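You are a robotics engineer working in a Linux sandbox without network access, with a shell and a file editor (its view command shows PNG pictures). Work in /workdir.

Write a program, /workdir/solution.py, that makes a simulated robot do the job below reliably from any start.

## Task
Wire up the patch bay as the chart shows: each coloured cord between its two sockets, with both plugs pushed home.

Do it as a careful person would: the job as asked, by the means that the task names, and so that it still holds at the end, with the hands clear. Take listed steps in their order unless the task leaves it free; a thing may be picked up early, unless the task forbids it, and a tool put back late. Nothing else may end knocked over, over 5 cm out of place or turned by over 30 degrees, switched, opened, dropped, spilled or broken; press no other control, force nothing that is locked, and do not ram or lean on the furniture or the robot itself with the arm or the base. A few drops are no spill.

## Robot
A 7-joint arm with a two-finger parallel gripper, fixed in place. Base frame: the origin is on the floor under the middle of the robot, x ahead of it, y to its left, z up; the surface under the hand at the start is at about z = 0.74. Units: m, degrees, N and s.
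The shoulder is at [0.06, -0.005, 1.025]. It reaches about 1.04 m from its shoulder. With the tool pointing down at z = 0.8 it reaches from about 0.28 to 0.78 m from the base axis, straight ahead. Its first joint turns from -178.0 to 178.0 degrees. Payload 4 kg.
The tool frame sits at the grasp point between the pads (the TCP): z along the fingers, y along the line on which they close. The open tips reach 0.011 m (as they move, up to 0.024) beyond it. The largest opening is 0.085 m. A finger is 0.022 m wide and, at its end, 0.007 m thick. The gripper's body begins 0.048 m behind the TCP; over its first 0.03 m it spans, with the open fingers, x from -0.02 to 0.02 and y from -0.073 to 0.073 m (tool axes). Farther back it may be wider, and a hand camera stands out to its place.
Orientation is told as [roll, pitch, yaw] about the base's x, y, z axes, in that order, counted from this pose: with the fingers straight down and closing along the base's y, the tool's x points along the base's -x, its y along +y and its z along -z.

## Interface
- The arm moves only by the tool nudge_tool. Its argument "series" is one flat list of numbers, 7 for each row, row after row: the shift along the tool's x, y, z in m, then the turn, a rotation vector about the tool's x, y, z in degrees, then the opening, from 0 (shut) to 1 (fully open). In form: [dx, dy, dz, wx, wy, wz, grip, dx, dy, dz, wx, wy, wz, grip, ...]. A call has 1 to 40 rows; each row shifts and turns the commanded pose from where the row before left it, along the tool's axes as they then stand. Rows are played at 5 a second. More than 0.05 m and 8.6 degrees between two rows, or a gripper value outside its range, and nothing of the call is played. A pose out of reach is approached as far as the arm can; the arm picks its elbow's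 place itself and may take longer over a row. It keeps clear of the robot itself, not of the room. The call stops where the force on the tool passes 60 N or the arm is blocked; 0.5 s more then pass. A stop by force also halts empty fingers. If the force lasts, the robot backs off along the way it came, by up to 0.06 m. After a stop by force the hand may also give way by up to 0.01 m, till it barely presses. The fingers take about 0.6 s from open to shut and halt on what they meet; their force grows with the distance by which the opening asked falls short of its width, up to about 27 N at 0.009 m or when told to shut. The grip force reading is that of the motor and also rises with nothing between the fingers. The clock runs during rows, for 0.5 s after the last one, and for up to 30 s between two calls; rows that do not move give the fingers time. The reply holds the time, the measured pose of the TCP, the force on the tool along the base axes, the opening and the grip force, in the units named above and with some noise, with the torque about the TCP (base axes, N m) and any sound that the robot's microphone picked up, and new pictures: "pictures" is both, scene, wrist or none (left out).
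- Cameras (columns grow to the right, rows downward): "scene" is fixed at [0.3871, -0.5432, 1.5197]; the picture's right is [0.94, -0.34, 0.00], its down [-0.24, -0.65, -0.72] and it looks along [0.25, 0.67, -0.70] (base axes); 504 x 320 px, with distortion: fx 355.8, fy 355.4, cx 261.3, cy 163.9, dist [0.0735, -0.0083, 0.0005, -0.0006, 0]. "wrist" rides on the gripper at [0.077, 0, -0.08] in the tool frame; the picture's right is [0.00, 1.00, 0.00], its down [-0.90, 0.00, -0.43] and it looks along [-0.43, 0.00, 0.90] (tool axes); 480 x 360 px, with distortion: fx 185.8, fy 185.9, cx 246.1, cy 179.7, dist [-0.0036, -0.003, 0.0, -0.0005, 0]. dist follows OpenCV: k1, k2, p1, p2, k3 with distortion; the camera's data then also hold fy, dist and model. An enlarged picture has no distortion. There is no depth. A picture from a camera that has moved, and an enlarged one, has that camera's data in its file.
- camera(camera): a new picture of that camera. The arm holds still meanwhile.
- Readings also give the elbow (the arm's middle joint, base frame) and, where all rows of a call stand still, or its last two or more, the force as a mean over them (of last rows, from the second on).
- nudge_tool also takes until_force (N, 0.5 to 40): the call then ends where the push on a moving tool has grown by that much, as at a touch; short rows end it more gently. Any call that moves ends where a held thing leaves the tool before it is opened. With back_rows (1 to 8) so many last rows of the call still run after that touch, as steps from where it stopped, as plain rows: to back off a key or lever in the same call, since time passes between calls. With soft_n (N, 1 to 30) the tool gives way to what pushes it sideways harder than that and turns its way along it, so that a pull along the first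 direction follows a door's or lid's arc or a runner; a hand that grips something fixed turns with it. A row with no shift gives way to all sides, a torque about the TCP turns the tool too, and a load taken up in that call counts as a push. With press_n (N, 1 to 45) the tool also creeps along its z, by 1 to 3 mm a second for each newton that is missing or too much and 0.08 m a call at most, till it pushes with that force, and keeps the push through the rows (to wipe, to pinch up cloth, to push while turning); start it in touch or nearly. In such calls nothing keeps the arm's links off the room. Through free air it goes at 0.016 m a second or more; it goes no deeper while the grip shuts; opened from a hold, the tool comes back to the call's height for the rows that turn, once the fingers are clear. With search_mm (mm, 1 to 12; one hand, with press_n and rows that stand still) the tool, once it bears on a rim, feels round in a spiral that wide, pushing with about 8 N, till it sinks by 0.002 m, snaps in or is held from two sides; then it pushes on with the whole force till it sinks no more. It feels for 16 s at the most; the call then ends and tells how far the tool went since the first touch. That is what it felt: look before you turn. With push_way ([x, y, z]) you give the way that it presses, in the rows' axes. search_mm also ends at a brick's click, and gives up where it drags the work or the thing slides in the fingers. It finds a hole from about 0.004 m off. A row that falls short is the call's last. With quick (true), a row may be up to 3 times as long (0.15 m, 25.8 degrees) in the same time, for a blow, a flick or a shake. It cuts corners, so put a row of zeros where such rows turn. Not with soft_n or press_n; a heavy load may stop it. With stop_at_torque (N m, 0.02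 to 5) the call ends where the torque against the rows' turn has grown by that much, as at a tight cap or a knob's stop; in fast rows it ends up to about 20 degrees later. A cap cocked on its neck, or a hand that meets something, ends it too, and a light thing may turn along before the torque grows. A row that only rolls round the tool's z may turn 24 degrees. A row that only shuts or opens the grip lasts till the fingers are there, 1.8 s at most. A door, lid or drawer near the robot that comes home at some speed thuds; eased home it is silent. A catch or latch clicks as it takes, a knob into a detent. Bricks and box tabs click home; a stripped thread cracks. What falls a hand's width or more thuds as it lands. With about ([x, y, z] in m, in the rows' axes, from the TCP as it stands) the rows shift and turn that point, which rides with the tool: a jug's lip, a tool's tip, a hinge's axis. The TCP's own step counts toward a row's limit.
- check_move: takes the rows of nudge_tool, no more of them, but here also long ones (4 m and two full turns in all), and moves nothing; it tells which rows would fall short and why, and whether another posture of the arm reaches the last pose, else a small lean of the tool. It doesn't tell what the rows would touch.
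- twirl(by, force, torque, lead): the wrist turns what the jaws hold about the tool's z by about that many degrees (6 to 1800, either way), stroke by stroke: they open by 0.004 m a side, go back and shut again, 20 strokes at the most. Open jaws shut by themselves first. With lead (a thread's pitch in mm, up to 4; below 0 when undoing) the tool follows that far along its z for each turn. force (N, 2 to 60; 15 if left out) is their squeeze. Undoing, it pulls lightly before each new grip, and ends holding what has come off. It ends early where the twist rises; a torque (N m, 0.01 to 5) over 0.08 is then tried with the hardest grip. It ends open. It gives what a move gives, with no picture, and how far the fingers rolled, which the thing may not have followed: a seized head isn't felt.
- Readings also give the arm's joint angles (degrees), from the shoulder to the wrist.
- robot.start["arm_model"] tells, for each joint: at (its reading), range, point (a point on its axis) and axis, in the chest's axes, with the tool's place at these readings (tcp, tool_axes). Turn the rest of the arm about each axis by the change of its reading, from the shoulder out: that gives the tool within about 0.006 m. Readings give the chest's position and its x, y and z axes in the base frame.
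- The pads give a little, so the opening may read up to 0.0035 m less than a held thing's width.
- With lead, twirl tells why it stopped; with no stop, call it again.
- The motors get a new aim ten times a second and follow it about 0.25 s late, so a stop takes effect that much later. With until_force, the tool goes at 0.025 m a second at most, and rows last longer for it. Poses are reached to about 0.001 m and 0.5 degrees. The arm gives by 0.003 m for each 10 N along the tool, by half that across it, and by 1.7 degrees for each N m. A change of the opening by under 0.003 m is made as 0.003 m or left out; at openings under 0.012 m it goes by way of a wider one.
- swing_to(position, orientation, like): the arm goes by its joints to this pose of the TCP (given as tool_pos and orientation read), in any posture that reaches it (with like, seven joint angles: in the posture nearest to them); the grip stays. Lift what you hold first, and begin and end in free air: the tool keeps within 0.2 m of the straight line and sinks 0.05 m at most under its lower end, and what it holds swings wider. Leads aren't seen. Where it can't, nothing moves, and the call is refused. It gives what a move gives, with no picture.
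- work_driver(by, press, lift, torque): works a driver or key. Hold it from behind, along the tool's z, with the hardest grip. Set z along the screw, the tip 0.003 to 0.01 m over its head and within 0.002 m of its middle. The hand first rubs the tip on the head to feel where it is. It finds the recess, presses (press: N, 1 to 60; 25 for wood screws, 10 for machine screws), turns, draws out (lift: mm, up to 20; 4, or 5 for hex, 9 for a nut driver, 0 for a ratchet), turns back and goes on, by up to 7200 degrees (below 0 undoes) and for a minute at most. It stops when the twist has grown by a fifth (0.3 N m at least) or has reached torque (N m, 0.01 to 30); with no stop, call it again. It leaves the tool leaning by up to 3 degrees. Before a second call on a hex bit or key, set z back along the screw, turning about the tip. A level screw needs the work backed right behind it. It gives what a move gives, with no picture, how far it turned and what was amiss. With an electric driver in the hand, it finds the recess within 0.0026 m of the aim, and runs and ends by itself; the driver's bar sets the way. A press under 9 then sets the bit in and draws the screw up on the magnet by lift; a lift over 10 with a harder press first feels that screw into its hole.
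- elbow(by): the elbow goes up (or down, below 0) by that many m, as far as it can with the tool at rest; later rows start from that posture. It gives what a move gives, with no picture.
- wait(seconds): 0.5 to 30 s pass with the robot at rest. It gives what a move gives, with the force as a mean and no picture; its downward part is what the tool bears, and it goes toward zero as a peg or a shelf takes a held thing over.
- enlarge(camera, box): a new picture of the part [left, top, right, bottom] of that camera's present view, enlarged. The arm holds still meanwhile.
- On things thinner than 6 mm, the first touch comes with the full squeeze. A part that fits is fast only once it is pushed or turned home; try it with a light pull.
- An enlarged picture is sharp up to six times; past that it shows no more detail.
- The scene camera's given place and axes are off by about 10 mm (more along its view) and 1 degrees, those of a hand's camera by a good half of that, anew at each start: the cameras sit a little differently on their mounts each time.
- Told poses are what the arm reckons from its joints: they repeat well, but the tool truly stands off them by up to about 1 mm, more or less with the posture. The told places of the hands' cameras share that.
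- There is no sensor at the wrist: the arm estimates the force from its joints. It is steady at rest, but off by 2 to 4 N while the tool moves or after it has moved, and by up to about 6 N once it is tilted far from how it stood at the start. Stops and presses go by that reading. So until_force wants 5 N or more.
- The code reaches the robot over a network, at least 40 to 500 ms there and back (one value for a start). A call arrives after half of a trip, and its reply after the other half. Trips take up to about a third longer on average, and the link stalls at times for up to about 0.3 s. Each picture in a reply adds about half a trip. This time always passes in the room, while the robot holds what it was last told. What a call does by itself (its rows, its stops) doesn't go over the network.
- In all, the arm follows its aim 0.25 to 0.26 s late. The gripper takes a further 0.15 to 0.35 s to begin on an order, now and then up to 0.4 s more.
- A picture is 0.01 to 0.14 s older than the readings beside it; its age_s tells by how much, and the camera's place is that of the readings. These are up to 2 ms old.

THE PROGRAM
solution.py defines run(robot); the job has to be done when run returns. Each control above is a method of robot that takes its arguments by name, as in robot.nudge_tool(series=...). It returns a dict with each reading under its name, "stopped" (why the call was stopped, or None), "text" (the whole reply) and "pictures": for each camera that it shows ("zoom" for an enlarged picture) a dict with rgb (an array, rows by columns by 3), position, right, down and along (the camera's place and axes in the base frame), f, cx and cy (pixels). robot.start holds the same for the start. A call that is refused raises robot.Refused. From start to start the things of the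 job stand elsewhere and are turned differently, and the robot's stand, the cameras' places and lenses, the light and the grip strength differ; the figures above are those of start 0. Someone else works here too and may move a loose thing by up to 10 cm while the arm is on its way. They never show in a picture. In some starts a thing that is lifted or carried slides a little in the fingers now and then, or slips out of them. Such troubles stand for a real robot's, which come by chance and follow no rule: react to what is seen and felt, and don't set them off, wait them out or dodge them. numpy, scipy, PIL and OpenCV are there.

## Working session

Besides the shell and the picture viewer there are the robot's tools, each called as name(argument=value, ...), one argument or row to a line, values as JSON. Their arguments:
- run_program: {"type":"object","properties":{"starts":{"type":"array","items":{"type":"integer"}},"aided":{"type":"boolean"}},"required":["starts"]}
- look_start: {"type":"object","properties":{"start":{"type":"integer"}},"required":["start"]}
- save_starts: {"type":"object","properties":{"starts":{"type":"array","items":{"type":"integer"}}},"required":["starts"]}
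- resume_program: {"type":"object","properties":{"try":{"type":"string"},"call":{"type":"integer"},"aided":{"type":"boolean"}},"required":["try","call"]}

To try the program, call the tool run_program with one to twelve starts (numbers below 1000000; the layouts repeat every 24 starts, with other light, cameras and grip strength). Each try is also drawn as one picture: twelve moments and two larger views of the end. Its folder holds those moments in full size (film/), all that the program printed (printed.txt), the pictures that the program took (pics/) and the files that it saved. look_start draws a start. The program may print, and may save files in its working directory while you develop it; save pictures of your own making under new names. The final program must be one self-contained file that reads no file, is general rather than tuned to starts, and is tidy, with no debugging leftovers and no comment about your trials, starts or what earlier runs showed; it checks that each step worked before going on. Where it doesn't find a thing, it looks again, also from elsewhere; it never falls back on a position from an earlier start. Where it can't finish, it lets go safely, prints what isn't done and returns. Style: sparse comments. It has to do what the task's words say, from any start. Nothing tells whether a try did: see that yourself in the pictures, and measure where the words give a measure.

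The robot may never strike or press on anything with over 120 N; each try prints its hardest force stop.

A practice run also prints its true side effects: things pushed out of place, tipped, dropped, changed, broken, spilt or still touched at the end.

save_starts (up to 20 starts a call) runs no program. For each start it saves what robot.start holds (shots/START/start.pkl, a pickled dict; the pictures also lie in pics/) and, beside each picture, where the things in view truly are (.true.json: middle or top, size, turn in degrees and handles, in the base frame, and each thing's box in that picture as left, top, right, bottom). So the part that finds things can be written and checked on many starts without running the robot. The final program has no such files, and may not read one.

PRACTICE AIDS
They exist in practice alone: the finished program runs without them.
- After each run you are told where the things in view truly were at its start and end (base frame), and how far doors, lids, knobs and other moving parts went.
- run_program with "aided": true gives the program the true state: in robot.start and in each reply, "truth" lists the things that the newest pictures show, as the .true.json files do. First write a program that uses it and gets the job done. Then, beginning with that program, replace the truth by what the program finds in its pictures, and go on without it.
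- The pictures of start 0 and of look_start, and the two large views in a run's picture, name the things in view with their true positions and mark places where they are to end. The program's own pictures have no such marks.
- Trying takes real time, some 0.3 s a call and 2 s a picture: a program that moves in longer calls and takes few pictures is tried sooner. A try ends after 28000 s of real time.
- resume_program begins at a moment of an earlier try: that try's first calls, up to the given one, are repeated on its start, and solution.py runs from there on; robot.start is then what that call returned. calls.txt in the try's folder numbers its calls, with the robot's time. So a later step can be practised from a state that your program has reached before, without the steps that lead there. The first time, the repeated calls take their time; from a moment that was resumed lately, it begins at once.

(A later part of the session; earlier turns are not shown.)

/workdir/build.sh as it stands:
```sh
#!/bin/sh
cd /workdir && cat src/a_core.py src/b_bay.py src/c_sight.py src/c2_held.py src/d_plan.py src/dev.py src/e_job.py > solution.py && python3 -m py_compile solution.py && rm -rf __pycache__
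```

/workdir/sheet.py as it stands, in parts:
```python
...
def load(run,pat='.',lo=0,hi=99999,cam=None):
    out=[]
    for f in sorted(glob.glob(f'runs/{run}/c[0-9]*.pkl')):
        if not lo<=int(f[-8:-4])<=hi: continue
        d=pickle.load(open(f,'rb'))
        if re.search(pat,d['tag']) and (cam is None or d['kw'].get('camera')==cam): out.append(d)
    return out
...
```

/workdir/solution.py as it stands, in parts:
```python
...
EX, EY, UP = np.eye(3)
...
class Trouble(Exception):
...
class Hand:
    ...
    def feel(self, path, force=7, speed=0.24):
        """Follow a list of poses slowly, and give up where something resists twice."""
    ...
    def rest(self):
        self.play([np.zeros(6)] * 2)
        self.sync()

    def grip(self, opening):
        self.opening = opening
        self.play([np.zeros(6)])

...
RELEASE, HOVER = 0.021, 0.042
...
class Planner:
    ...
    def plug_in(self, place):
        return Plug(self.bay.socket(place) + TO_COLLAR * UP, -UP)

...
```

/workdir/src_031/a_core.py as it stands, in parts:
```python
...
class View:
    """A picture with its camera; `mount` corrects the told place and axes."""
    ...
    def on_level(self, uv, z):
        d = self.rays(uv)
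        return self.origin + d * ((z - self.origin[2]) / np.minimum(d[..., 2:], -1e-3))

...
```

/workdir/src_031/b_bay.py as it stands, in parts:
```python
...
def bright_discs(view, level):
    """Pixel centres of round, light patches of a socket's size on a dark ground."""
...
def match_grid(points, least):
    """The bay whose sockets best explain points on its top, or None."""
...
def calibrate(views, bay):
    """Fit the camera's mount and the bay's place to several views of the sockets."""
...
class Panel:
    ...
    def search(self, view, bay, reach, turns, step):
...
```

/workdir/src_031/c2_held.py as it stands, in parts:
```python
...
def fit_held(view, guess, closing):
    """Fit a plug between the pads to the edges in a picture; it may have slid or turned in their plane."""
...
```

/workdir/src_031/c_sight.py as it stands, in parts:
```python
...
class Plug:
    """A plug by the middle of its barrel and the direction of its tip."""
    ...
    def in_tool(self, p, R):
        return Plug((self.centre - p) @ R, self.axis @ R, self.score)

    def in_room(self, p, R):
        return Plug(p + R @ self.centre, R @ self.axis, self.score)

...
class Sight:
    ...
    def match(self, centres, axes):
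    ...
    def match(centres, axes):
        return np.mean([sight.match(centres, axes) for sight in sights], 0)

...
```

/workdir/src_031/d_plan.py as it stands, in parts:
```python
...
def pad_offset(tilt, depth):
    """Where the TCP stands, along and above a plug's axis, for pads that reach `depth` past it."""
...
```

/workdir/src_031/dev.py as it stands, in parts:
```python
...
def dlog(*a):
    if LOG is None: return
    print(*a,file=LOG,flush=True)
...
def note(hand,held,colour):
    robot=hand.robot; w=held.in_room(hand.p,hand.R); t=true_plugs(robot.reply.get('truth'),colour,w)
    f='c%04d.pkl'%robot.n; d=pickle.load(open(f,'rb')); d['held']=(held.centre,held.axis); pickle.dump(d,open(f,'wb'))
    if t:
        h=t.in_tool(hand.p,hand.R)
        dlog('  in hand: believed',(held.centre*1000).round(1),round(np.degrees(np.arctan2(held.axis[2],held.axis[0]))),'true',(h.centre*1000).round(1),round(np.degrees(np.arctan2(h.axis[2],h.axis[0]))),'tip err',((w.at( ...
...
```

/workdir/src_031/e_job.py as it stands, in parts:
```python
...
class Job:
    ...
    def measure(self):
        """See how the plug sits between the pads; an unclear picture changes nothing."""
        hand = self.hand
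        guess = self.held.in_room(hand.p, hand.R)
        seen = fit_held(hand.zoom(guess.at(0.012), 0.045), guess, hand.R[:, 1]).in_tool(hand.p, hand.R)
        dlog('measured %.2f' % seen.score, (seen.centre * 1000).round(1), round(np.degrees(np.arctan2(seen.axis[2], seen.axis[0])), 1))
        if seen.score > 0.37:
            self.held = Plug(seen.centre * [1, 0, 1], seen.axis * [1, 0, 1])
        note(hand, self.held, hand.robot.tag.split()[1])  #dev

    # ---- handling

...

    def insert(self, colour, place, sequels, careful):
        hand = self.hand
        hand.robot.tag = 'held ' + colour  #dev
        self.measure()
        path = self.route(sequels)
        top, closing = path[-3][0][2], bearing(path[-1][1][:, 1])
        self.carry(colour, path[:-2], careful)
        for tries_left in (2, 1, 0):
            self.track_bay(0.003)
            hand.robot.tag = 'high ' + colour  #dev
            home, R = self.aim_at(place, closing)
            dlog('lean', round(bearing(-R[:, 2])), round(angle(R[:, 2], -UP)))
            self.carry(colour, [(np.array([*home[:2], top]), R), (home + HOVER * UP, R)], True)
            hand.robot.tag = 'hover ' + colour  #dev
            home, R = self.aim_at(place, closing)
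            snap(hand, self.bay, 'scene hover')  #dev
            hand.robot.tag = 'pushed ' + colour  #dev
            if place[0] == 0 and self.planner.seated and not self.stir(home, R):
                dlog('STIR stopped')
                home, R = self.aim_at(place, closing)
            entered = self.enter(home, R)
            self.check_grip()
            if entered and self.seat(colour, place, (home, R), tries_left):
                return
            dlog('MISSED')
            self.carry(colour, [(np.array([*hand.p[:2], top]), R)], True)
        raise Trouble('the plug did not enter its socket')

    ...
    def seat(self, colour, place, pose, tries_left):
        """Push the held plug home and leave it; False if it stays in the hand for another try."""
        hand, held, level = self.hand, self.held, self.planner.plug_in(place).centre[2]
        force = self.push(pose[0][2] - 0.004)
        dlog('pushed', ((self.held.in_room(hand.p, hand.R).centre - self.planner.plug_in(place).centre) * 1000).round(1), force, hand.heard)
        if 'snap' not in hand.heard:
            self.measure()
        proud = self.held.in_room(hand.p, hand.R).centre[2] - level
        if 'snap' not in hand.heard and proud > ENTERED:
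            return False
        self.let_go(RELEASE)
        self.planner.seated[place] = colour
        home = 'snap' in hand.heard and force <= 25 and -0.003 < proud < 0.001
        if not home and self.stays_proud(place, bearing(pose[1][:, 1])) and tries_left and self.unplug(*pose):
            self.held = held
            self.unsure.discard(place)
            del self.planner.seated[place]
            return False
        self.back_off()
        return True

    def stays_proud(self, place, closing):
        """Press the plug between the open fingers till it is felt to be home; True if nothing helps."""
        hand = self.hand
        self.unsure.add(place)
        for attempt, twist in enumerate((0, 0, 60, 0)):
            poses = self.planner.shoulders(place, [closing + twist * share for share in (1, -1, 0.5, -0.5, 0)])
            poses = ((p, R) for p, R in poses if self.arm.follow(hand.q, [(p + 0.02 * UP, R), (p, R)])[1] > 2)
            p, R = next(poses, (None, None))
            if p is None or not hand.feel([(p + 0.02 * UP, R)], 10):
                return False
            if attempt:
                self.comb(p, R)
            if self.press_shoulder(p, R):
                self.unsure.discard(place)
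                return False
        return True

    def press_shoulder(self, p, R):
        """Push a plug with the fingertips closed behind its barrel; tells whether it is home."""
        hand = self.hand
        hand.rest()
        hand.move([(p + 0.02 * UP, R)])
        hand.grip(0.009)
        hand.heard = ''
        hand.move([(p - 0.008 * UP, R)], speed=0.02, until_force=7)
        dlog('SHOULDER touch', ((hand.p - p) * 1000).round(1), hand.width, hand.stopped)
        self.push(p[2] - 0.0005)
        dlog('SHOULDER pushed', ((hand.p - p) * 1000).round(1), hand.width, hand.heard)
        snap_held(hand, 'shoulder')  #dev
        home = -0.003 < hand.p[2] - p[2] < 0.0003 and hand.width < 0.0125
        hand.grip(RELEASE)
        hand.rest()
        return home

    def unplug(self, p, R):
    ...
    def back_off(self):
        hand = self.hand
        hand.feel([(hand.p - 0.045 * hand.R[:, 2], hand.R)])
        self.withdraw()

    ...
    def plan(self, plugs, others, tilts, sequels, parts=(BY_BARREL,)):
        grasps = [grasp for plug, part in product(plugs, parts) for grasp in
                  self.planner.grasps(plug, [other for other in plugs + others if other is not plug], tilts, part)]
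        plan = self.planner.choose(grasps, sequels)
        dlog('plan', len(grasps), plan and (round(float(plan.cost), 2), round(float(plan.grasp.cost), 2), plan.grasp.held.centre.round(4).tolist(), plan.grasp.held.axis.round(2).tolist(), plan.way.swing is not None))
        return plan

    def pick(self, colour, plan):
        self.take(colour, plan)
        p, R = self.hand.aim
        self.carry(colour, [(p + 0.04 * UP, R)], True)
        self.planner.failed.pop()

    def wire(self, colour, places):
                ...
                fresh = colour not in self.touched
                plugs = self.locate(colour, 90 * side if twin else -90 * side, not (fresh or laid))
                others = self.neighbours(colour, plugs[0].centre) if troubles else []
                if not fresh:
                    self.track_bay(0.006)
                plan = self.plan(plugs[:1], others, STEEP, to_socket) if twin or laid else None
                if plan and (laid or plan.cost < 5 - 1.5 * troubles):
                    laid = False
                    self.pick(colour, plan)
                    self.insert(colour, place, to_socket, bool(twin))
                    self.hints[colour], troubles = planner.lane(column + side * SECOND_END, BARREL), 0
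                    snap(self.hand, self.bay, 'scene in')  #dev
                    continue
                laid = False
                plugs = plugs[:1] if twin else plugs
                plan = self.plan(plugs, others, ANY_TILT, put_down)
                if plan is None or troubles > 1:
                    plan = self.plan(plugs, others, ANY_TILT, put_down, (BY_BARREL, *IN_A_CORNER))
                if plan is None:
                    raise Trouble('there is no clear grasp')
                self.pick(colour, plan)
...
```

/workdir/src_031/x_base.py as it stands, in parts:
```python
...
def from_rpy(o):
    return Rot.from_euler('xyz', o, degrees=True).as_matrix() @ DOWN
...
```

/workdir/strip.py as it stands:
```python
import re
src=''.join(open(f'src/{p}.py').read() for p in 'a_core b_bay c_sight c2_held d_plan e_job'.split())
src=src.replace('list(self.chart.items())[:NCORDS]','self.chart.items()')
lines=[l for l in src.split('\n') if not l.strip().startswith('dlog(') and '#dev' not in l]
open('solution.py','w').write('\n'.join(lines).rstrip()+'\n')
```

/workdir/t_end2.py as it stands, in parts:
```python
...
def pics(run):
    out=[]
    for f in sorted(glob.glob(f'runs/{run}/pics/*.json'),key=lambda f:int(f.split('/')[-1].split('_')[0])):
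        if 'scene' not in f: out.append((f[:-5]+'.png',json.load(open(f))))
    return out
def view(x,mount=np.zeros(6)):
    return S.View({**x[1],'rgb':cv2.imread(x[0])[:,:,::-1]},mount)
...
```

View /workdir/v/a.png

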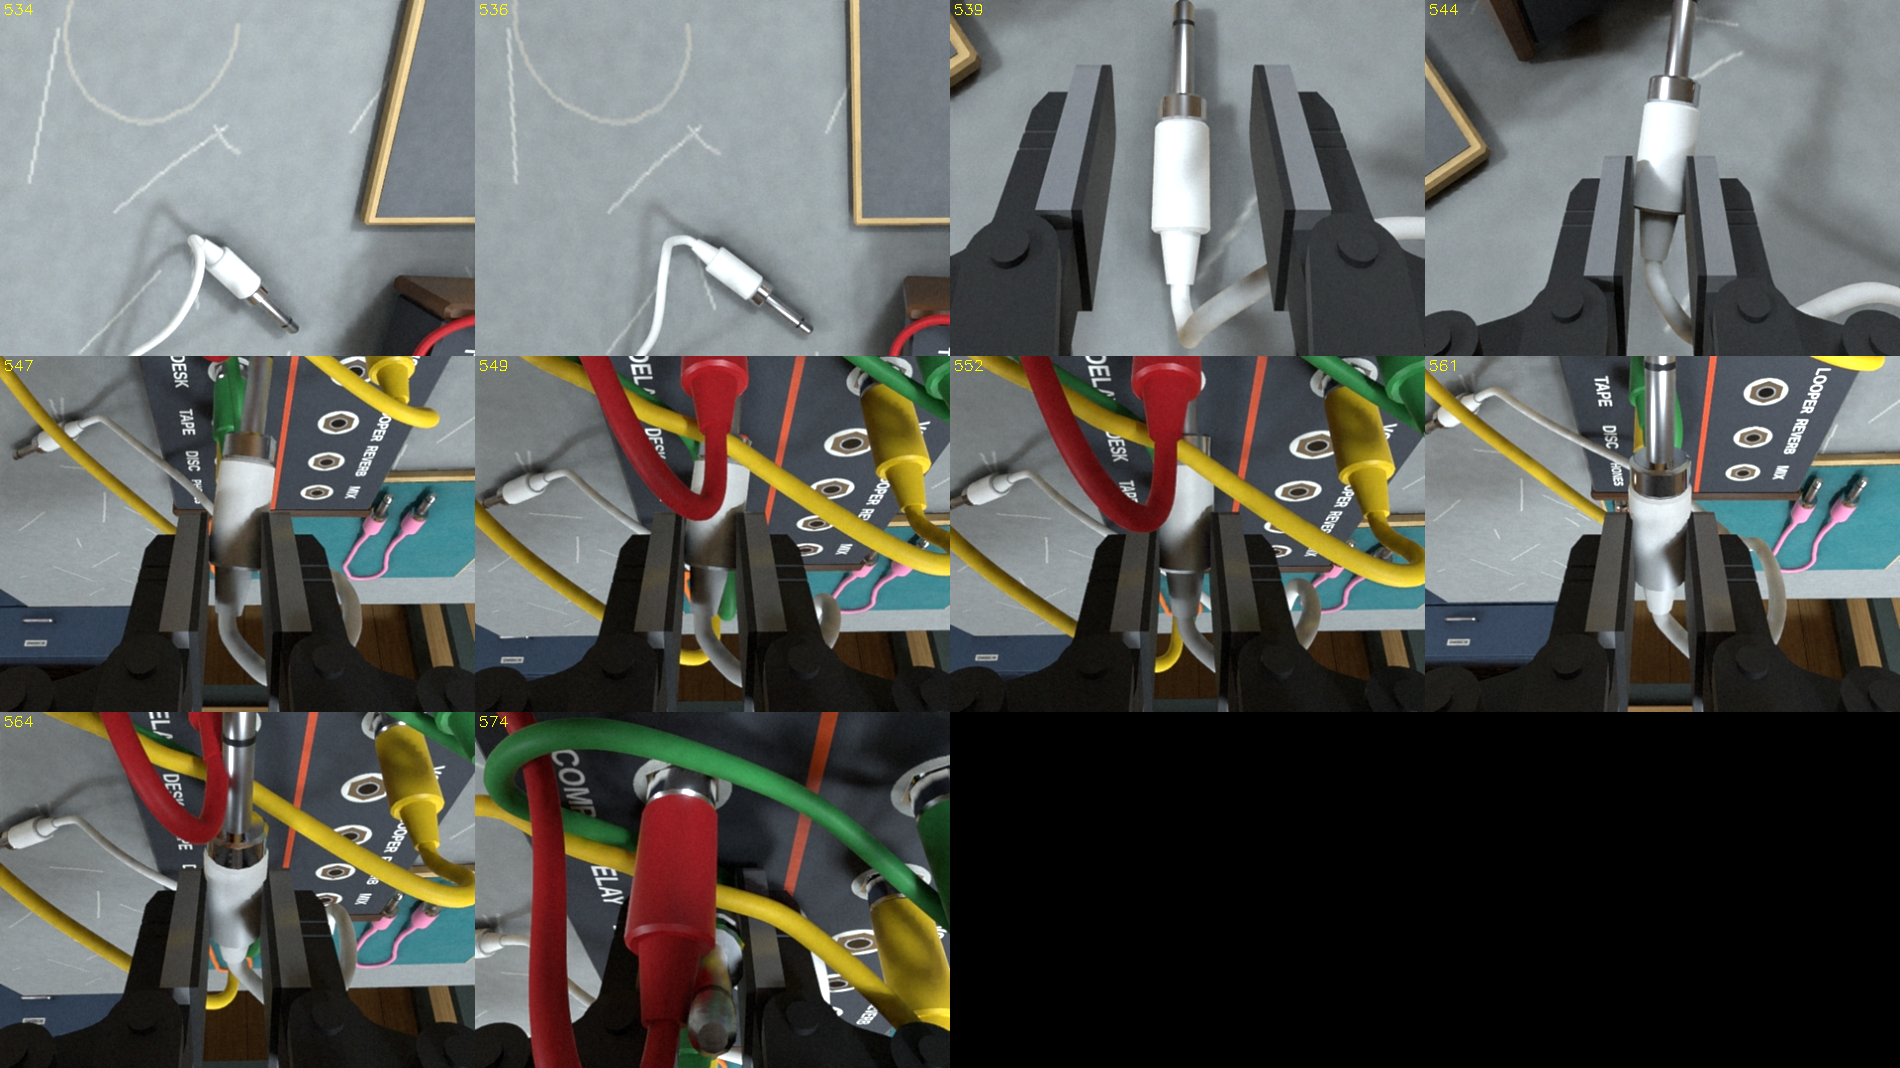

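```bash
cd /workdir; cat > t_hs.py <<'E'
import glob,re,numpy as np
rows=[];sh=[]
for f in sorted(glob.glob('runs/02[38]_start*/log.txt')+glob.glob('runs/030_start*/log.txt')):
    tag=None;plan=None;touch=None
    for l in open(f):
        if l.startswith('plan') and '[' in l:
            m=re.search(r'\[(.*?)\], \[(.*?)\]',l); plan=np.array(eval(m.group(1)))*1000,np.array(eval(m.group(2)))
        elif ' picture ' in l: tag=l.split('picture')[1].split()
        elif l.startswith('measured'):
            m=re.match(r'measured (\S+) \[(.*?)\] (\S+)',l); c=np.array(m.group(2).split(),float)
            rows.append((f[5:16],tag[0],tag[1],float(m.group(1)),(c-plan[0])@plan[1],float(m.group(3))-np.degrees(np.arctan2(plan[1][2],plan[1][0])),plan))
        elif l.startswith('SHOULDER touch'): touch=l.strip()
        elif l.startswith('SHOULDER pushed'):
            m=re.search(r'\[(.*?)\] (\S+)',l); sh.append((float(m.group(1).split()[2]),float(m.group(2)),f[5:16],touch))
for t in ('held','high','hover'):
    r=[x for x in rows if x[1]==t]; s=np.array([x[3] for x in r]); d=np.array([x[4] for x in r])[s>0.37]; a=np.array([x[5] for x in r])[s>0.37]
    print(t,len(r),'unclear',(s<=0.37).sum(),'score pct',np.percentile(s,[1,5,50]).round(2),'slide',np.percentile(d,[0,1,5,50,95,99,100]).round(1),'turn',np.percentile(a,[0,1,50,99,100]).round(0))
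print([(x[0],x[2],x[3],round(x[4],1),round(x[5])) for x in rows if x[1]=='held' and (x[3]<=0.37 or abs(x[4])>6)])
print(rows[0][6]); print(len(sh)); print(*sorted(sh)[:6],sep='\n')
E
python3 t_hs.py; cat > t_85.py <<'E'
from t_end2 import *
run='031_start85'; P=pics(run); k=next(i for i,x in enumerate(P) if x[1]['along'][2]>-0.3)
cal=[view(x) for x in P[k-10:k]]; bay=None
for v in cal[::-1]:
    d=S.bright_discs(v,0.785); bay=bay or S.match_grid(v.on_level(d,0.785),12)
mount=S.calibrate(cal,bay)[0]
import pickle
st=pickle.load(open(sorted(glob.glob('shots/*/start.pkl'))[0],'rb'))
R0=S.from_rpy(st['orientation']); L=S.View(st['pictures']['wrist']); A=R0.T@L.told[1]; t=(L.told[0]-st['tool_pos'])@R0
along,above=S.pad_offset(60,0.0065); ax=np.array([0.5,0,0.866]); up=np.array([0.866,0,-0.5])
held=S.Plug(-along*ax-above*up,ax); print(held.centre)
for n in (372,375,378,544,547,549,552,561,564,574):
    x=next(x for x in P if x[0].split('/')[-1].startswith('%d_'%n)); v=view(x,mount)
    R=v.told[1]@A.T; p=v.told[0]-R@t
    s=S.fit_held(v,held.in_room(p,R),R[:,1]).in_tool(p,R)
    print(n,round(s.score,2),((s.centre-held.centre)@ax*1000).round(1),round(np.degrees(np.arctan2(s.axis[2],s.axis[0]))))
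E
python3 t_85.py; rm -rf __pycache__
```

```text
held 412 unclear 3 score pct [0.4  0.46 0.53] slide [-8.  -1.7 -0.3  1.3  4.2  5.2  6.2] turn [-8. -5. -1.  7. 13.]
high 410 unclear 13 score pct [0.09 0.48 0.57] slide [-5.1 -1.6 -0.3  2.   5.   6.5  7.5] turn [-9. -7. -1. 10. 12.]
hover 410 unclear 134 score pct [0.   0.   0.55] slide [-4.4 -0.9 -0.   2.3  5.5  7.   8.1] turn [-32.  -9.  -1.   9.  11.]
[('023_start28', 'green', 0.35, np.float64(-0.4), -3), ('023_start41', 'blue', 0.57, np.float64(-6.9), -1), ('023_start42', 'red', 0.53, np.float64(6.2), -1), ('023_start43', 'purple', 0.0, np.float64(-2.1), 17), ('028_start47', 'red', 0.0, np.float64(1.1), -1), ('028_start54', 'green', 0.4, np.float64(-8.0), -4)]
(array([-6.5, -0. , 18.5]), array([0.5 , 0.  , 0.87]))
107
(-12.8, 0.0137, '028_start59', 'SHOULDER touch [ 0.5  0.5 12.9] 0.0097 True')
(-1.2, 0.0088, '030_start28', 'SHOULDER touch [ 0.2  0.1 -1. ] 0.0088 True')
(-1.1, 0.0096, '028_start61', 'SHOULDER touch [ 0.7  0.  -0.5] 0.0087 True')
(-1.0, 0.0088, '023_start34', 'SHOULDER touch [-0.8 -3.9  7.8] 0.0052 True')
(-0.9, 0.0088, '023_start28', 'SHOULDER touch [ 0.7 -2.8 13.5] 0.0088 True')
(-0.9, 0.0088, '023_start28', 'SHOULDER touch [ 0.8  1.2 14. ] 0.0096 True')
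[-0.00650786  0.          0.01847964]
372 0.52 2.9 59
375 0.51 2.5 59
378 0.0 1.6 66
544 0.0 -1.4 59
547 0.24 -2.8 55
549 0.0 -2.4 63
552 0.0 -4.9 62
561 0.0 0.9 50
564 0.0 -2.9 50
574 0.0 -1.6 63
```

```bash
cd /workdir; python3 - <<'E'
p='src/e_job.py'; s=open(p).read()
def sub(a,b):
    global s
    assert s.count(a)==1,(a,s.count(a)); s=s.replace(a,b)
sub('''"""See how the plug sits between the pads; an unclear picture changes nothing."""''',
    '''"""See how the plug sits between the pads; False, and no change, if the picture doesn't show it."""''')
sub('''        note(hand, self.held, hand.robot.tag.split()[1])  #dev
''','''        note(hand, self.held, hand.robot.tag.split()[1])  #dev
        return seen.score > 0.37
''')
sub('''    def insert(self, colour, place, sequels, careful):
        hand = self.hand
        hand.robot.tag = 'held ' + colour  #dev
        self.measure()
''','''    def insert(self, colour, place, sequels, careful):
        hand = self.hand
''')
sub('''                    self.pick(colour, plan)
                    self.insert(''','''                    self.pick(colour, plan)
                    self.hand.robot.tag = 'held ' + colour  #dev
                    if not self.measure() and troubles < 3:
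                        raise Trouble('the plug sits badly in the fingers')
                    self.insert(''')
sub('''        self.back_off()
        return True

    def stays_proud(self, place, closing):
        """Press the plug between the open fingers till it is felt to be home; True if nothing helps."""
''','''        self.back_off()
        if place not in self.planner.seated:
            raise Trouble('the plug is not in its socket')
        return True

    def stays_proud(self, place, closing):
        """Press the plug between the open fingers till it is felt to be home or missing; True if nothing helps."""
''')
sub('''            if self.press_shoulder(p, R):
                self.unsure.discard(place)
                return False
''','''            rise, width = self.press_shoulder(p, R)
            if rise < -0.006 and width < 0.011:
                del self.planner.seated[place]
            if place not in self.planner.seated or -0.003 < rise < 0.0003 and width < 0.0125:
                self.unsure.discard(place)
                return False
''')
sub('''closed behind its barrel; tells whether it is home."""''','''closed behind its barrel; tells their height over home and their gap."""''')
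sub('''        home = -0.003 < hand.p[2] - p[2] < 0.0003 and hand.width < 0.0125
        hand.grip(RELEASE)
        hand.rest()
        return home
''','''        felt = hand.p[2] - p[2], hand.width
        hand.grip(RELEASE)
        hand.rest()
        return felt
''')
open(p,'w').write(s)
E
./build.sh; python3 - <<'E'
import re
p='/workdir/solution.py'; s=open(p).read()
s=re.sub(r'\nNCORDS *= *\d+','\nNCORDS=5',s)
s+='''

_enter,_seat,_push,_measure,_insert=Job.enter,Job.seat,Job.push,Job.measure,Job.insert
DROP={(0,0),(1,2),(0,3)}; BLIND={('red',1),('yellow',6)}
def insert(s,colour,place,*a):
    s.cheat=place in DROP; DROP.discard(place); s.mute=False
    return _insert(s,colour,place,*a)
def enter(s,home,R):
    if not s.cheat: return _enter(s,home,R)
    s.hand.heard=''
    s.hand.feel([(home+0.036*UP,R),(home+0.036*UP-0.014*s.bay.axes[:,0],R)]); return True
def seat(s,colour,place,*a):
    if s.cheat:
        dlog('CHEAT drop'); s.held=s.planner.plug_in(place).in_tool(s.hand.p,s.hand.R); s.mute=True
    return _seat(s,colour,place,*a)
def push(s,floor):
    if s.cheat: s.cheat=False; return 45
    return _push(s,floor)
def measure(s):
    if getattr(s,'mute',False): s.mute=False; return False
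    ok=_measure(s); t=s.hand.robot.tag.split(); key=(t[1],len(s.planner.seated))
    if t[0]=='held' and key in BLIND:
        BLIND.discard(key); dlog('CHEAT blind'); return False
    return ok
Job.enter,Job.seat,Job.push,Job.measure,Job.insert=enter,seat,push,measure,insert
'''
open(p,'w').write(s)
E
python3 -m py_compile solution.py; rm -rf __pycache__
```

```text
(no output)
```

run_program(
  starts=[37,25,30,44],
  aided=true,
)

```text
start 37: the program ran to its end; ended at 1531 s after 713 calls; force stops 0; side effects: none; picture: runs/032_start37/film.png
truly, at the start (base frame, m): orange patch cord middle [0.589, -0.279, 0.752]; orange jack plug middle [0.572, -0.161, 0.756], turned -179.0 degrees; orange jack plug middle [0.606, -0.161, 0.756], turned -180.0 degrees; green patch cord middle [0.589, 0.439, 0.752]; green jack plug middle [0.572, 0.321, 0.756], turned 0.0 degrees; green jack plug middle [0.606, 0.321, 0.756], turned -1.0 degrees; red patch cord middle [0.663, 0.439, 0.752]; red jack plug middle [0.646, 0.321, 0.756], turned -1.0 degrees; red jack plug middle [0.68, 0.321, 0.756], turned -180.0 degrees; white patch cord middle [0.737, 0.439, 0.752]; white jack plug middle [0.72, 0.321, 0.756], turned 0.0 degrees; white jack plug middle [0.754, 0.321, 0.756], turned -1.0 degrees; purple patch cord middle [0.811, 0.439, 0.752]; purple jack plug middle [0.794, 0.321, 0.756], turned -1.0 degrees; purple jack plug middle [0.828, 0.321, 0.756], turned -180.0 degrees; blue patch cord middle [0.663, -0.279, 0.752]
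truly, at the end (base frame, m): orange patch cord middle [0.587, -0.279, 0.752]; orange jack plug middle [0.572, -0.161, 0.756], turned -3.0 degrees; orange jack plug middle [0.607, -0.161, 0.756], turned 176.0 degrees; green patch cord middle [0.66, 0.127, 0.822]; green jack plug middle [0.666, 0.133, 0.792], turned -119.0 degrees; green jack plug middle [0.61, 0.059, 0.792], turned -103.0 degrees; red patch cord middle [0.612, 0.2, 0.823]; red jack plug middle [0.614, 0.135, 0.792], turned -87.0 degrees; red jack plug middle [0.67, 0.209, 0.792], turned 177.0 degrees; white patch cord middle [0.592, 0.059, 0.85]; white jack plug middle [0.662, 0.057, 0.792], turned -161.0 degrees; white jack plug middle [0.612, 0.098, 0.792], turned 65.0 degrees; purple patch cord middle [0.811, 0.439, 0.752]; purple jack plug middle [0.794, 0.321, 0.756], turned -1.0 degrees; purple jack plug middle [0.828, 0.321, 0.756], turned -180.0 degrees; blue patch cord middle [0.613, 0.161, 0.824]
red cord: the plug sits badly in the fingers
blue cord: the plug is not in its socket
green cord: the plug is not in its socket
yellow cord: the plug sits badly in the fingers
white cord: the plug is not in its socket
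All cords are wired.

start 25: the program ran to its end; ended at 1672 s after 804 calls; force stops 0; side effects: none; picture: runs/032_start25/film.png
truly, at the start (base frame, m): orange patch cord middle [0.539, -0.129, 0.752]; orange jack plug middle [0.522, -0.011, 0.756], turned -179.0 degrees; orange jack plug middle [0.556, -0.011, 0.756], turned -180.0 degrees; green patch cord middle [0.539, 0.589, 0.752]; green jack plug middle [0.522, 0.471, 0.756], turned 0.0 degrees; green jack plug middle [0.556, 0.471, 0.756], turned -1.0 degrees; red patch cord middle [0.613, 0.589, 0.752]; red jack plug middle [0.596, 0.471, 0.756], turned -1.0 degrees; red jack plug middle [0.63, 0.471, 0.756], turned -180.0 degrees; white patch cord middle [0.687, 0.589, 0.752]; white jack plug middle [0.67, 0.471, 0.756], turned 0.0 degrees; white jack plug middle [0.704, 0.471, 0.756], turned -1.0 degrees; purple patch cord middle [0.761, 0.589, 0.752]; purple jack plug middle [0.744, 0.471, 0.756], turned -1.0 degrees; purple jack plug middle [0.778, 0.471, 0.756], turned -180.0 degrees; blue patch cord middle [0.613, -0.129, 0.752]
truly, at the end (base frame, m): orange patch cord middle [0.537, -0.129, 0.752]; orange jack plug middle [0.522, -0.011, 0.756], turned -1.0 degrees; orange jack plug middle [0.556, -0.011, 0.756], turned 180.0 degrees; green patch cord middle [0.593, 0.261, 0.815]; green jack plug middle [0.544, 0.202, 0.792], turned -84.0 degrees; green jack plug middle [0.595, 0.279, 0.796], turned 22.0 degrees; red patch cord middle [0.538, 0.338, 0.813]; red jack plug middle [0.543, 0.278, 0.792], turned -71.0 degrees; red jack plug middle [0.594, 0.355, 0.792], turned -173.0 degrees; white patch cord middle [0.542, 0.185, 0.832]; white jack plug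 middle [0.597, 0.203, 0.792], turned 158.0 degrees; white jack plug middle [0.544, 0.24, 0.792], turned 25.0 degrees; purple patch cord middle [0.761, 0.589, 0.752]; purple jack plug middle [0.744, 0.471, 0.756], turned -1.0 degrees; purple jack plug middle [0.778, 0.471, 0.756], turned -180.0 degrees; blue patch cord middle [0.541, 0.294, 0.836]
red cord: the plug sits badly in the fingers
blue cord: the plug is not in its socket
green cord: the plug is not in its socket
green cord: the plug has moved
yellow cord: the plug sits badly in the fingers
white cord: the plug is not in its socket
All cords are wired.

start 30: the program ran to its end; ended at 1389 s after 616 calls; force stops 0; side effects: none; picture: runs/032_start30/film.png
truly, at the start (base frame, m): orange patch cord middle [0.539, -0.229, 0.752]; orange jack plug middle [0.522, -0.111, 0.756], turned -179.0 degrees; orange jack plug middle [0.556, -0.111, 0.756], turned -180.0 degrees; green patch cord middle [0.533, 0.498, 0.752]; green jack plug middle [0.525, 0.379, 0.756], turned 4.0 degrees; green jack plug middle [0.559, 0.382, 0.756], turned 4.0 degrees; red patch cord middle [0.606, 0.504, 0.752]; red jack plug middle [0.599, 0.385, 0.756], turned 4.0 degrees; red jack plug middle [0.632, 0.387, 0.756], turned -175.0 degrees; white patch cord middle [0.68, 0.509, 0.752]; white jack plug middle [0.672, 0.391, 0.756], turned 4.0 degrees; white jack plug middle [0.706, 0.393, 0.756], turned 4.0 degrees; purple patch cord middle [0.754, 0.515, 0.752]; purple jack plug middle [0.746, 0.396, 0.756], turned 4.0 degrees; purple jack plug middle [0.78, 0.399, 0.756], turned -175.0 degrees; blue patch cord middle [0.613, -0.229, 0.752]
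truly, at the end (base frame, m): orange patch cord middle [0.536, -0.229, 0.754]; orange jack plug middle [0.519, -0.111, 0.756], turned -1.0 degrees; orange jack plug middle [0.555, -0.111, 0.756], turned -6.0 degrees; green patch cord middle [0.531, 0.187, 0.828]; green jack plug middle [0.546, 0.118, 0.792], turned -71.0 degrees; green jack plug middle [0.604, 0.19, 0.792], turned 67.0 degrees; red patch cord middle [0.544, 0.248, 0.817]; red jack plug middle [0.552, 0.194, 0.792], turned -77.0 degrees; red jack plug middle [0.61, 0.265, 0.792], turned 161.0 degrees; white patch cord middle [0.53, 0.118, 0.853]; white jack plug middle [0.598, 0.114, 0.792], turned -161.0 degrees; white jack plug middle [0.549, 0.156, 0.792], turned 55.0 degrees; purple patch cord middle [0.754, 0.515, 0.752]; purple jack plug middle [0.746, 0.396, 0.756], turned 4.0 degrees; purple jack plug middle [0.78, 0.399, 0.756], turned -175.0 degrees; blue patch cord middle [0.553, 0.219, 0.823]
red cord: the plug sits badly in the fingers
blue cord: the plug is not in its socket
green cord: the plug is not in its socket
yellow cord: the plug sits badly in the fingers
white cord: the plug is not in its socket
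white cord: the fingers closed to 0.0000 m
All cords are wired.

start 44: the program ran to its end; ended at 1432 s after 673 calls; force stops 0; side effects: none; picture: runs/032_start44/film.png
truly, at the start (base frame, m): orange patch cord middle [0.539, -0.229, 0.752]; orange jack plug middle [0.522, -0.111, 0.756], turned -179.0 degrees; orange jack plug middle [0.556, -0.111, 0.756], turned -180.0 degrees; green patch cord middle [0.543, 0.501, 0.752]; green jack plug middle [0.525, 0.383, 0.756], turned 0.0 degrees; green jack plug middle [0.559, 0.383, 0.756], turned -1.0 degrees; red patch cord middle [0.616, 0.501, 0.752]; red jack plug middle [0.599, 0.383, 0.756], turned -1.0 degrees; red jack plug middle [0.633, 0.383, 0.756], turned 180.0 degrees; white patch cord middle [0.691, 0.5, 0.752]; white jack plug middle [0.673, 0.383, 0.756], turned 0.0 degrees; white jack plug middle [0.707, 0.383, 0.756], turned -1.0 degrees; purple patch cord middle [0.765, 0.5, 0.752]; purple jack plug middle [0.747, 0.383, 0.756], turned -1.0 degrees; purple jack plug middle [0.781, 0.382, 0.756], turned 180.0 degrees; blue patch cord middle [0.613, -0.229, 0.752]
truly, at the end (base frame, m): orange patch cord middle [0.536, -0.229, 0.752]; orange jack plug middle [0.522, -0.111, 0.756], turned -3.0 degrees; orange jack plug middle [0.556, -0.111, 0.756], turned 177.0 degrees; green patch cord middle [0.63, 0.143, 0.814]; green jack plug middle [0.617, 0.185, 0.792], turned 103.0 degrees; green jack plug middle [0.557, 0.115, 0.792], turned -113.0 degrees; red patch cord middle [0.564, 0.25, 0.82]; red jack plug middle [0.565, 0.19, 0.792], turned -87.0 degrees; red jack plug middle [0.625, 0.261, 0.792], turned 164.0 degrees; white patch cord middle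 [0.574, 0.101, 0.836]; white jack plug middle [0.609, 0.11, 0.792], turned -119.0 degrees; white jack plug middle [0.561, 0.153, 0.792], turned -136.0 degrees; purple patch cord middle [0.765, 0.5, 0.752]; purple jack plug middle [0.747, 0.382, 0.756], turned -1.0 degrees; purple jack plug middle [0.781, 0.382, 0.756], turned 180.0 degrees; blue patch cord middle [0.623, 0.234, 0.821]
red cord: the plug sits badly in the fingers
blue cord: the plug is not in its socket
green cord: the plug is not in its socket
yellow cord: the plug sits badly in the fingers
white cord: the plug is not in its socket
white cord: the way was blocked
All cords are wired.
```

```bash
cd /workdir; python3 strip.py; python3 -m py_compile solution.py; rm -rf __pycache__; grep -cE "CHEAT|cheat|dlog|NCORDS" solution.py; d=runs/032_start25; grep -nE "^(==|FINAL|PROUD|SHOULDER|COMB eased|pushed|TROUBLE|UNPLUG|MISSED|GONE|CHEAT|HOOKED|touch|searched|BAY|measured)" $d/log.txt | awk '/== green \(1, 2\)/{f=1} f' | cut -c1-330 | head -90
```

```text
0
489:== green (1, 2) twin (0, 4) laid False
508:measured 0.48 [-6.2  0.5 21.1] 59.5
514:measured 0.58 [-4.4  1.1 22.5] 58.4
519:measured 0.52 [-4.5  1.1 23.2] 58.0
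523:CHEAT drop
524:pushed [0. 0. 0.] 45 
531:SHOULDER touch [-0.3  0.5 -8.6] 0.0086 False
533:SHOULDER pushed [ -2.5  -1.  -20.7] 0.0086 
539:TROUBLE the plug is not in its socket
542:== green (1, 2) twin (0, 4) laid False
559:TROUBLE the plug has moved
563:== green (1, 2) twin (0, 4) laid False
590:== green (1, 2) twin (0, 4) laid True
612:measured 0.46 [-4.5  0.2 23.8] 59.8
618:measured 0.53 [-3.2  0.7 26. ] 58.6
623:measured 0.44 [-3.6  0.8 25.9] 58.2
628:touch [ 0.3  0.4 17.3]
634:pushed [ -1.1   2.1 -11. ] 45 
636:measured 0.00 [-11.    1.1  14.5] 59.7
644:SHOULDER touch [0.7 0.  3.5] 0.009 True
650:SHOULDER pushed [ 0.7 -0.2  0.2] 0.009 snap
657:== yellow (0, 5) twin None laid False
677:== yellow (0, 5) twin None laid True
697:measured 0.52 [-4.6  0.4 23.7] 59.0
698:CHEAT blind
699:TROUBLE the plug sits badly in the fingers
706:== yellow (0, 5) twin None laid False
730:== yellow (0, 5) twin None laid True
749:measured 0.51 [-6.1  0.7 20. ] 62.3
754:measured 0.58 [-5.   0.7 19.1] 61.2
758:measured 0.56 [-4.9  0.6 19.4] 61.4
762:touch [ 0.2 -0.3 16.7]
767:pushed [-0.3  1.1 -2.4] 35 snap
774:SHOULDER touch [ 0.4 -0.1 -0.1] 0.0086 True
777:SHOULDER pushed [ 0.3 -0.  -0.3] 0.0086 
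784:== yellow (1, 3) twin (0, 5) laid False
803:measured 0.42 [-7.1  0.2 20.5] 59.9
808:measured 0.55 [-6.2  0.2 21.6] 58.5
812:measured 0.23 [-6.3  0.4 21.8] 58.6
816:touch [-0.2  0.4 17.5]
820:pushed [-0.4  0.9 -0.7] 25 snap
825:== white (0, 3) twin None laid False
845:== white (0, 3) twin None laid True
862:measured 0.42 [-5.   0.2 23.4] 59.4
868:measured 0.50 [-4.7  0.2 24.7] 58.3
873:measured 0.00 [-6.1  0.6 26.7] 58.8
878:CHEAT drop
879:pushed [0. 0. 0.] 45 
886:SHOULDER touch [-0.   0.6 -7.7] 0.0086 False
888:SHOULDER pushed [ -1.6  -0.5 -15.5] 0.0086 
894:TROUBLE the plug is not in its socket
897:== white (0, 3) twin None laid False
922:== white (0, 3) twin None laid True
939:measured 0.49 [-7.1  0.3 21. ] 52.8
945:measured 0.55 [-6.8  0.5 21.9] 51.6
950:measured 0.01 [-6.3  0.7 23. ] 51.4
955:touch [-0.3  0.4 18.4]
961:pushed [-0.4 -0.9 -6.9] 45 
963:measured 0.25 [-8.1 -0.5 21.5] 53.2
971:SHOULDER touch [0.2 1.2 3.6] 0.009 True
977:SHOULDER pushed [0.3 1.8 1.6] 0.009 snap
991:COMB eased 2.7 0.0133
1019:SHOULDER touch [-1.   0.8 14.3] 0.009 True
1023:SHOULDER pushed [-1.2  0.2 -0.2] 0.009 
1029:HOOKED 0
1034:== white (1, 4) twin (0, 3) laid False
1053:measured 0.50 [-7.6  0.2 19.3] 59.6
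1058:BAY MOVED
1060:measured 0.47 [-6.2  0.6 18.1] 58.5
1065:measured 0.51 [-5.1  0.3 15.9] 59.1
1070:touch [ 0.1 -0.2 29.6]
1072:searched [ 0.8 -3.4 -1. ] True snap
1074:pushed [ 0.8 -3.1 -0.5] 0 snap
1096:FINAL {(0, 2): (0.72, 0.5), (1, 0): (0.74, 1.0), (0, 0): (0.76, 2.0), (1, 1): (0.65, 1.5), (0, 4): (0.6, 2.5), (1, 2): (0.71, -2.0), (0, 5): (0.64, 1.5), (1, 3): (0.59, 9.5), (0, 3): (0.36, 8.0), (1, 4): (0.26, 9.5)}
1115:FINAL {(1, 3): (0.69, 9.5)}
1116:PROUD (1, 3)
1123:SHOULDER touch [ 1.   0.8 -0.3] 0.0094 True
1126:SHOULDER pushed [ 0.9  0.7 -0.4] 0.0094 
1150:FINAL {(1, 4): (0.37, 8.8)}
```

```bash
cd /workdir; ls; wc -l solution.py src/*; diff solution.py solution_031.py
```

```text
ba0.py
build.sh
ed.py
kin0.py
mkres.py
mont.py
off.py
pics
runs
seg.py
sheet.py
shots
solution.py
solution_014.py
solution_023.py
solution_029.py
solution_031.py
src
src_012
src_014
src_023
src_028
src_029
src_031
start0
strip.py
t_85.py
t_above.py
t_baypos.py
t_cal.py
t_col.py
t_end.py
t_end2.py
t_end3.py
t_end4.py
t_fine.py
t_geo.py
t_held.py
t_hs.py
t_map.py
t_panel.py
t_plan.py
t_seat.py
t_sight.py
t_snap.py
t_stand.py
t_strip.py
t_w.py
tri.py
v
  1773 solution.py
   419 src/a_core.py
   158 src/b_bay.py
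    50 src/c2_held.py
   239 src/c_sight.py
   327 src/d_plan.py
    66 src/dev.py
    31 src/e1.py
    81 src/e2.py
   637 src/e_job.py
    62 src/x_base.py
    19 src/x_hook.py
    36 src/x_pull.py
    30 src/x_push.py
    13 src/x_resume.py
    33 src/x_seat.py
     7 src/x_secure.py
    20 src/x_wing.py
  4001 total
1371c1371
<         """See how the plug sits between the pads; False, and no change, if the picture doesn't show it."""
---
>         """See how the plug sits between the pads; an unclear picture changes nothing."""
1377d1376
<         return seen.score > 0.37
1487a1487
>         self.measure()
1556,1557d1555
<         if place not in self.planner.seated:
<             raise Trouble('the plug is not in its socket')
1561c1559
<         """Press the plug between the open fingers till it is felt to be home or missing; True if nothing helps."""
---
>         """Press the plug between the open fingers till it is felt to be home; True if nothing helps."""
1572,1575c1570
<             rise, width = self.press_shoulder(p, R)
<             if rise < -0.006 and width < 0.011:
<                 del self.planner.seated[place]
<             if place not in self.planner.seated or -0.003 < rise < 0.0003 and width < 0.0125:
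---
>             if self.press_shoulder(p, R):
1581c1576
<         """Push a plug with the fingertips closed behind its barrel; tells their height over home and their gap."""
---
>         """Push a plug with the fingertips closed behind its barrel; tells whether it is home."""
1589c1584
<         felt = hand.p[2] - p[2], hand.width
---
>         home = -0.003 < hand.p[2] - p[2] < 0.0003 and hand.width < 0.0125
1592c1587
<         return felt
---
>         return home
1698,1699d1692
<                     if not self.measure() and troubles < 3:
<                         raise Trouble('the plug sits badly in the fingers')
```

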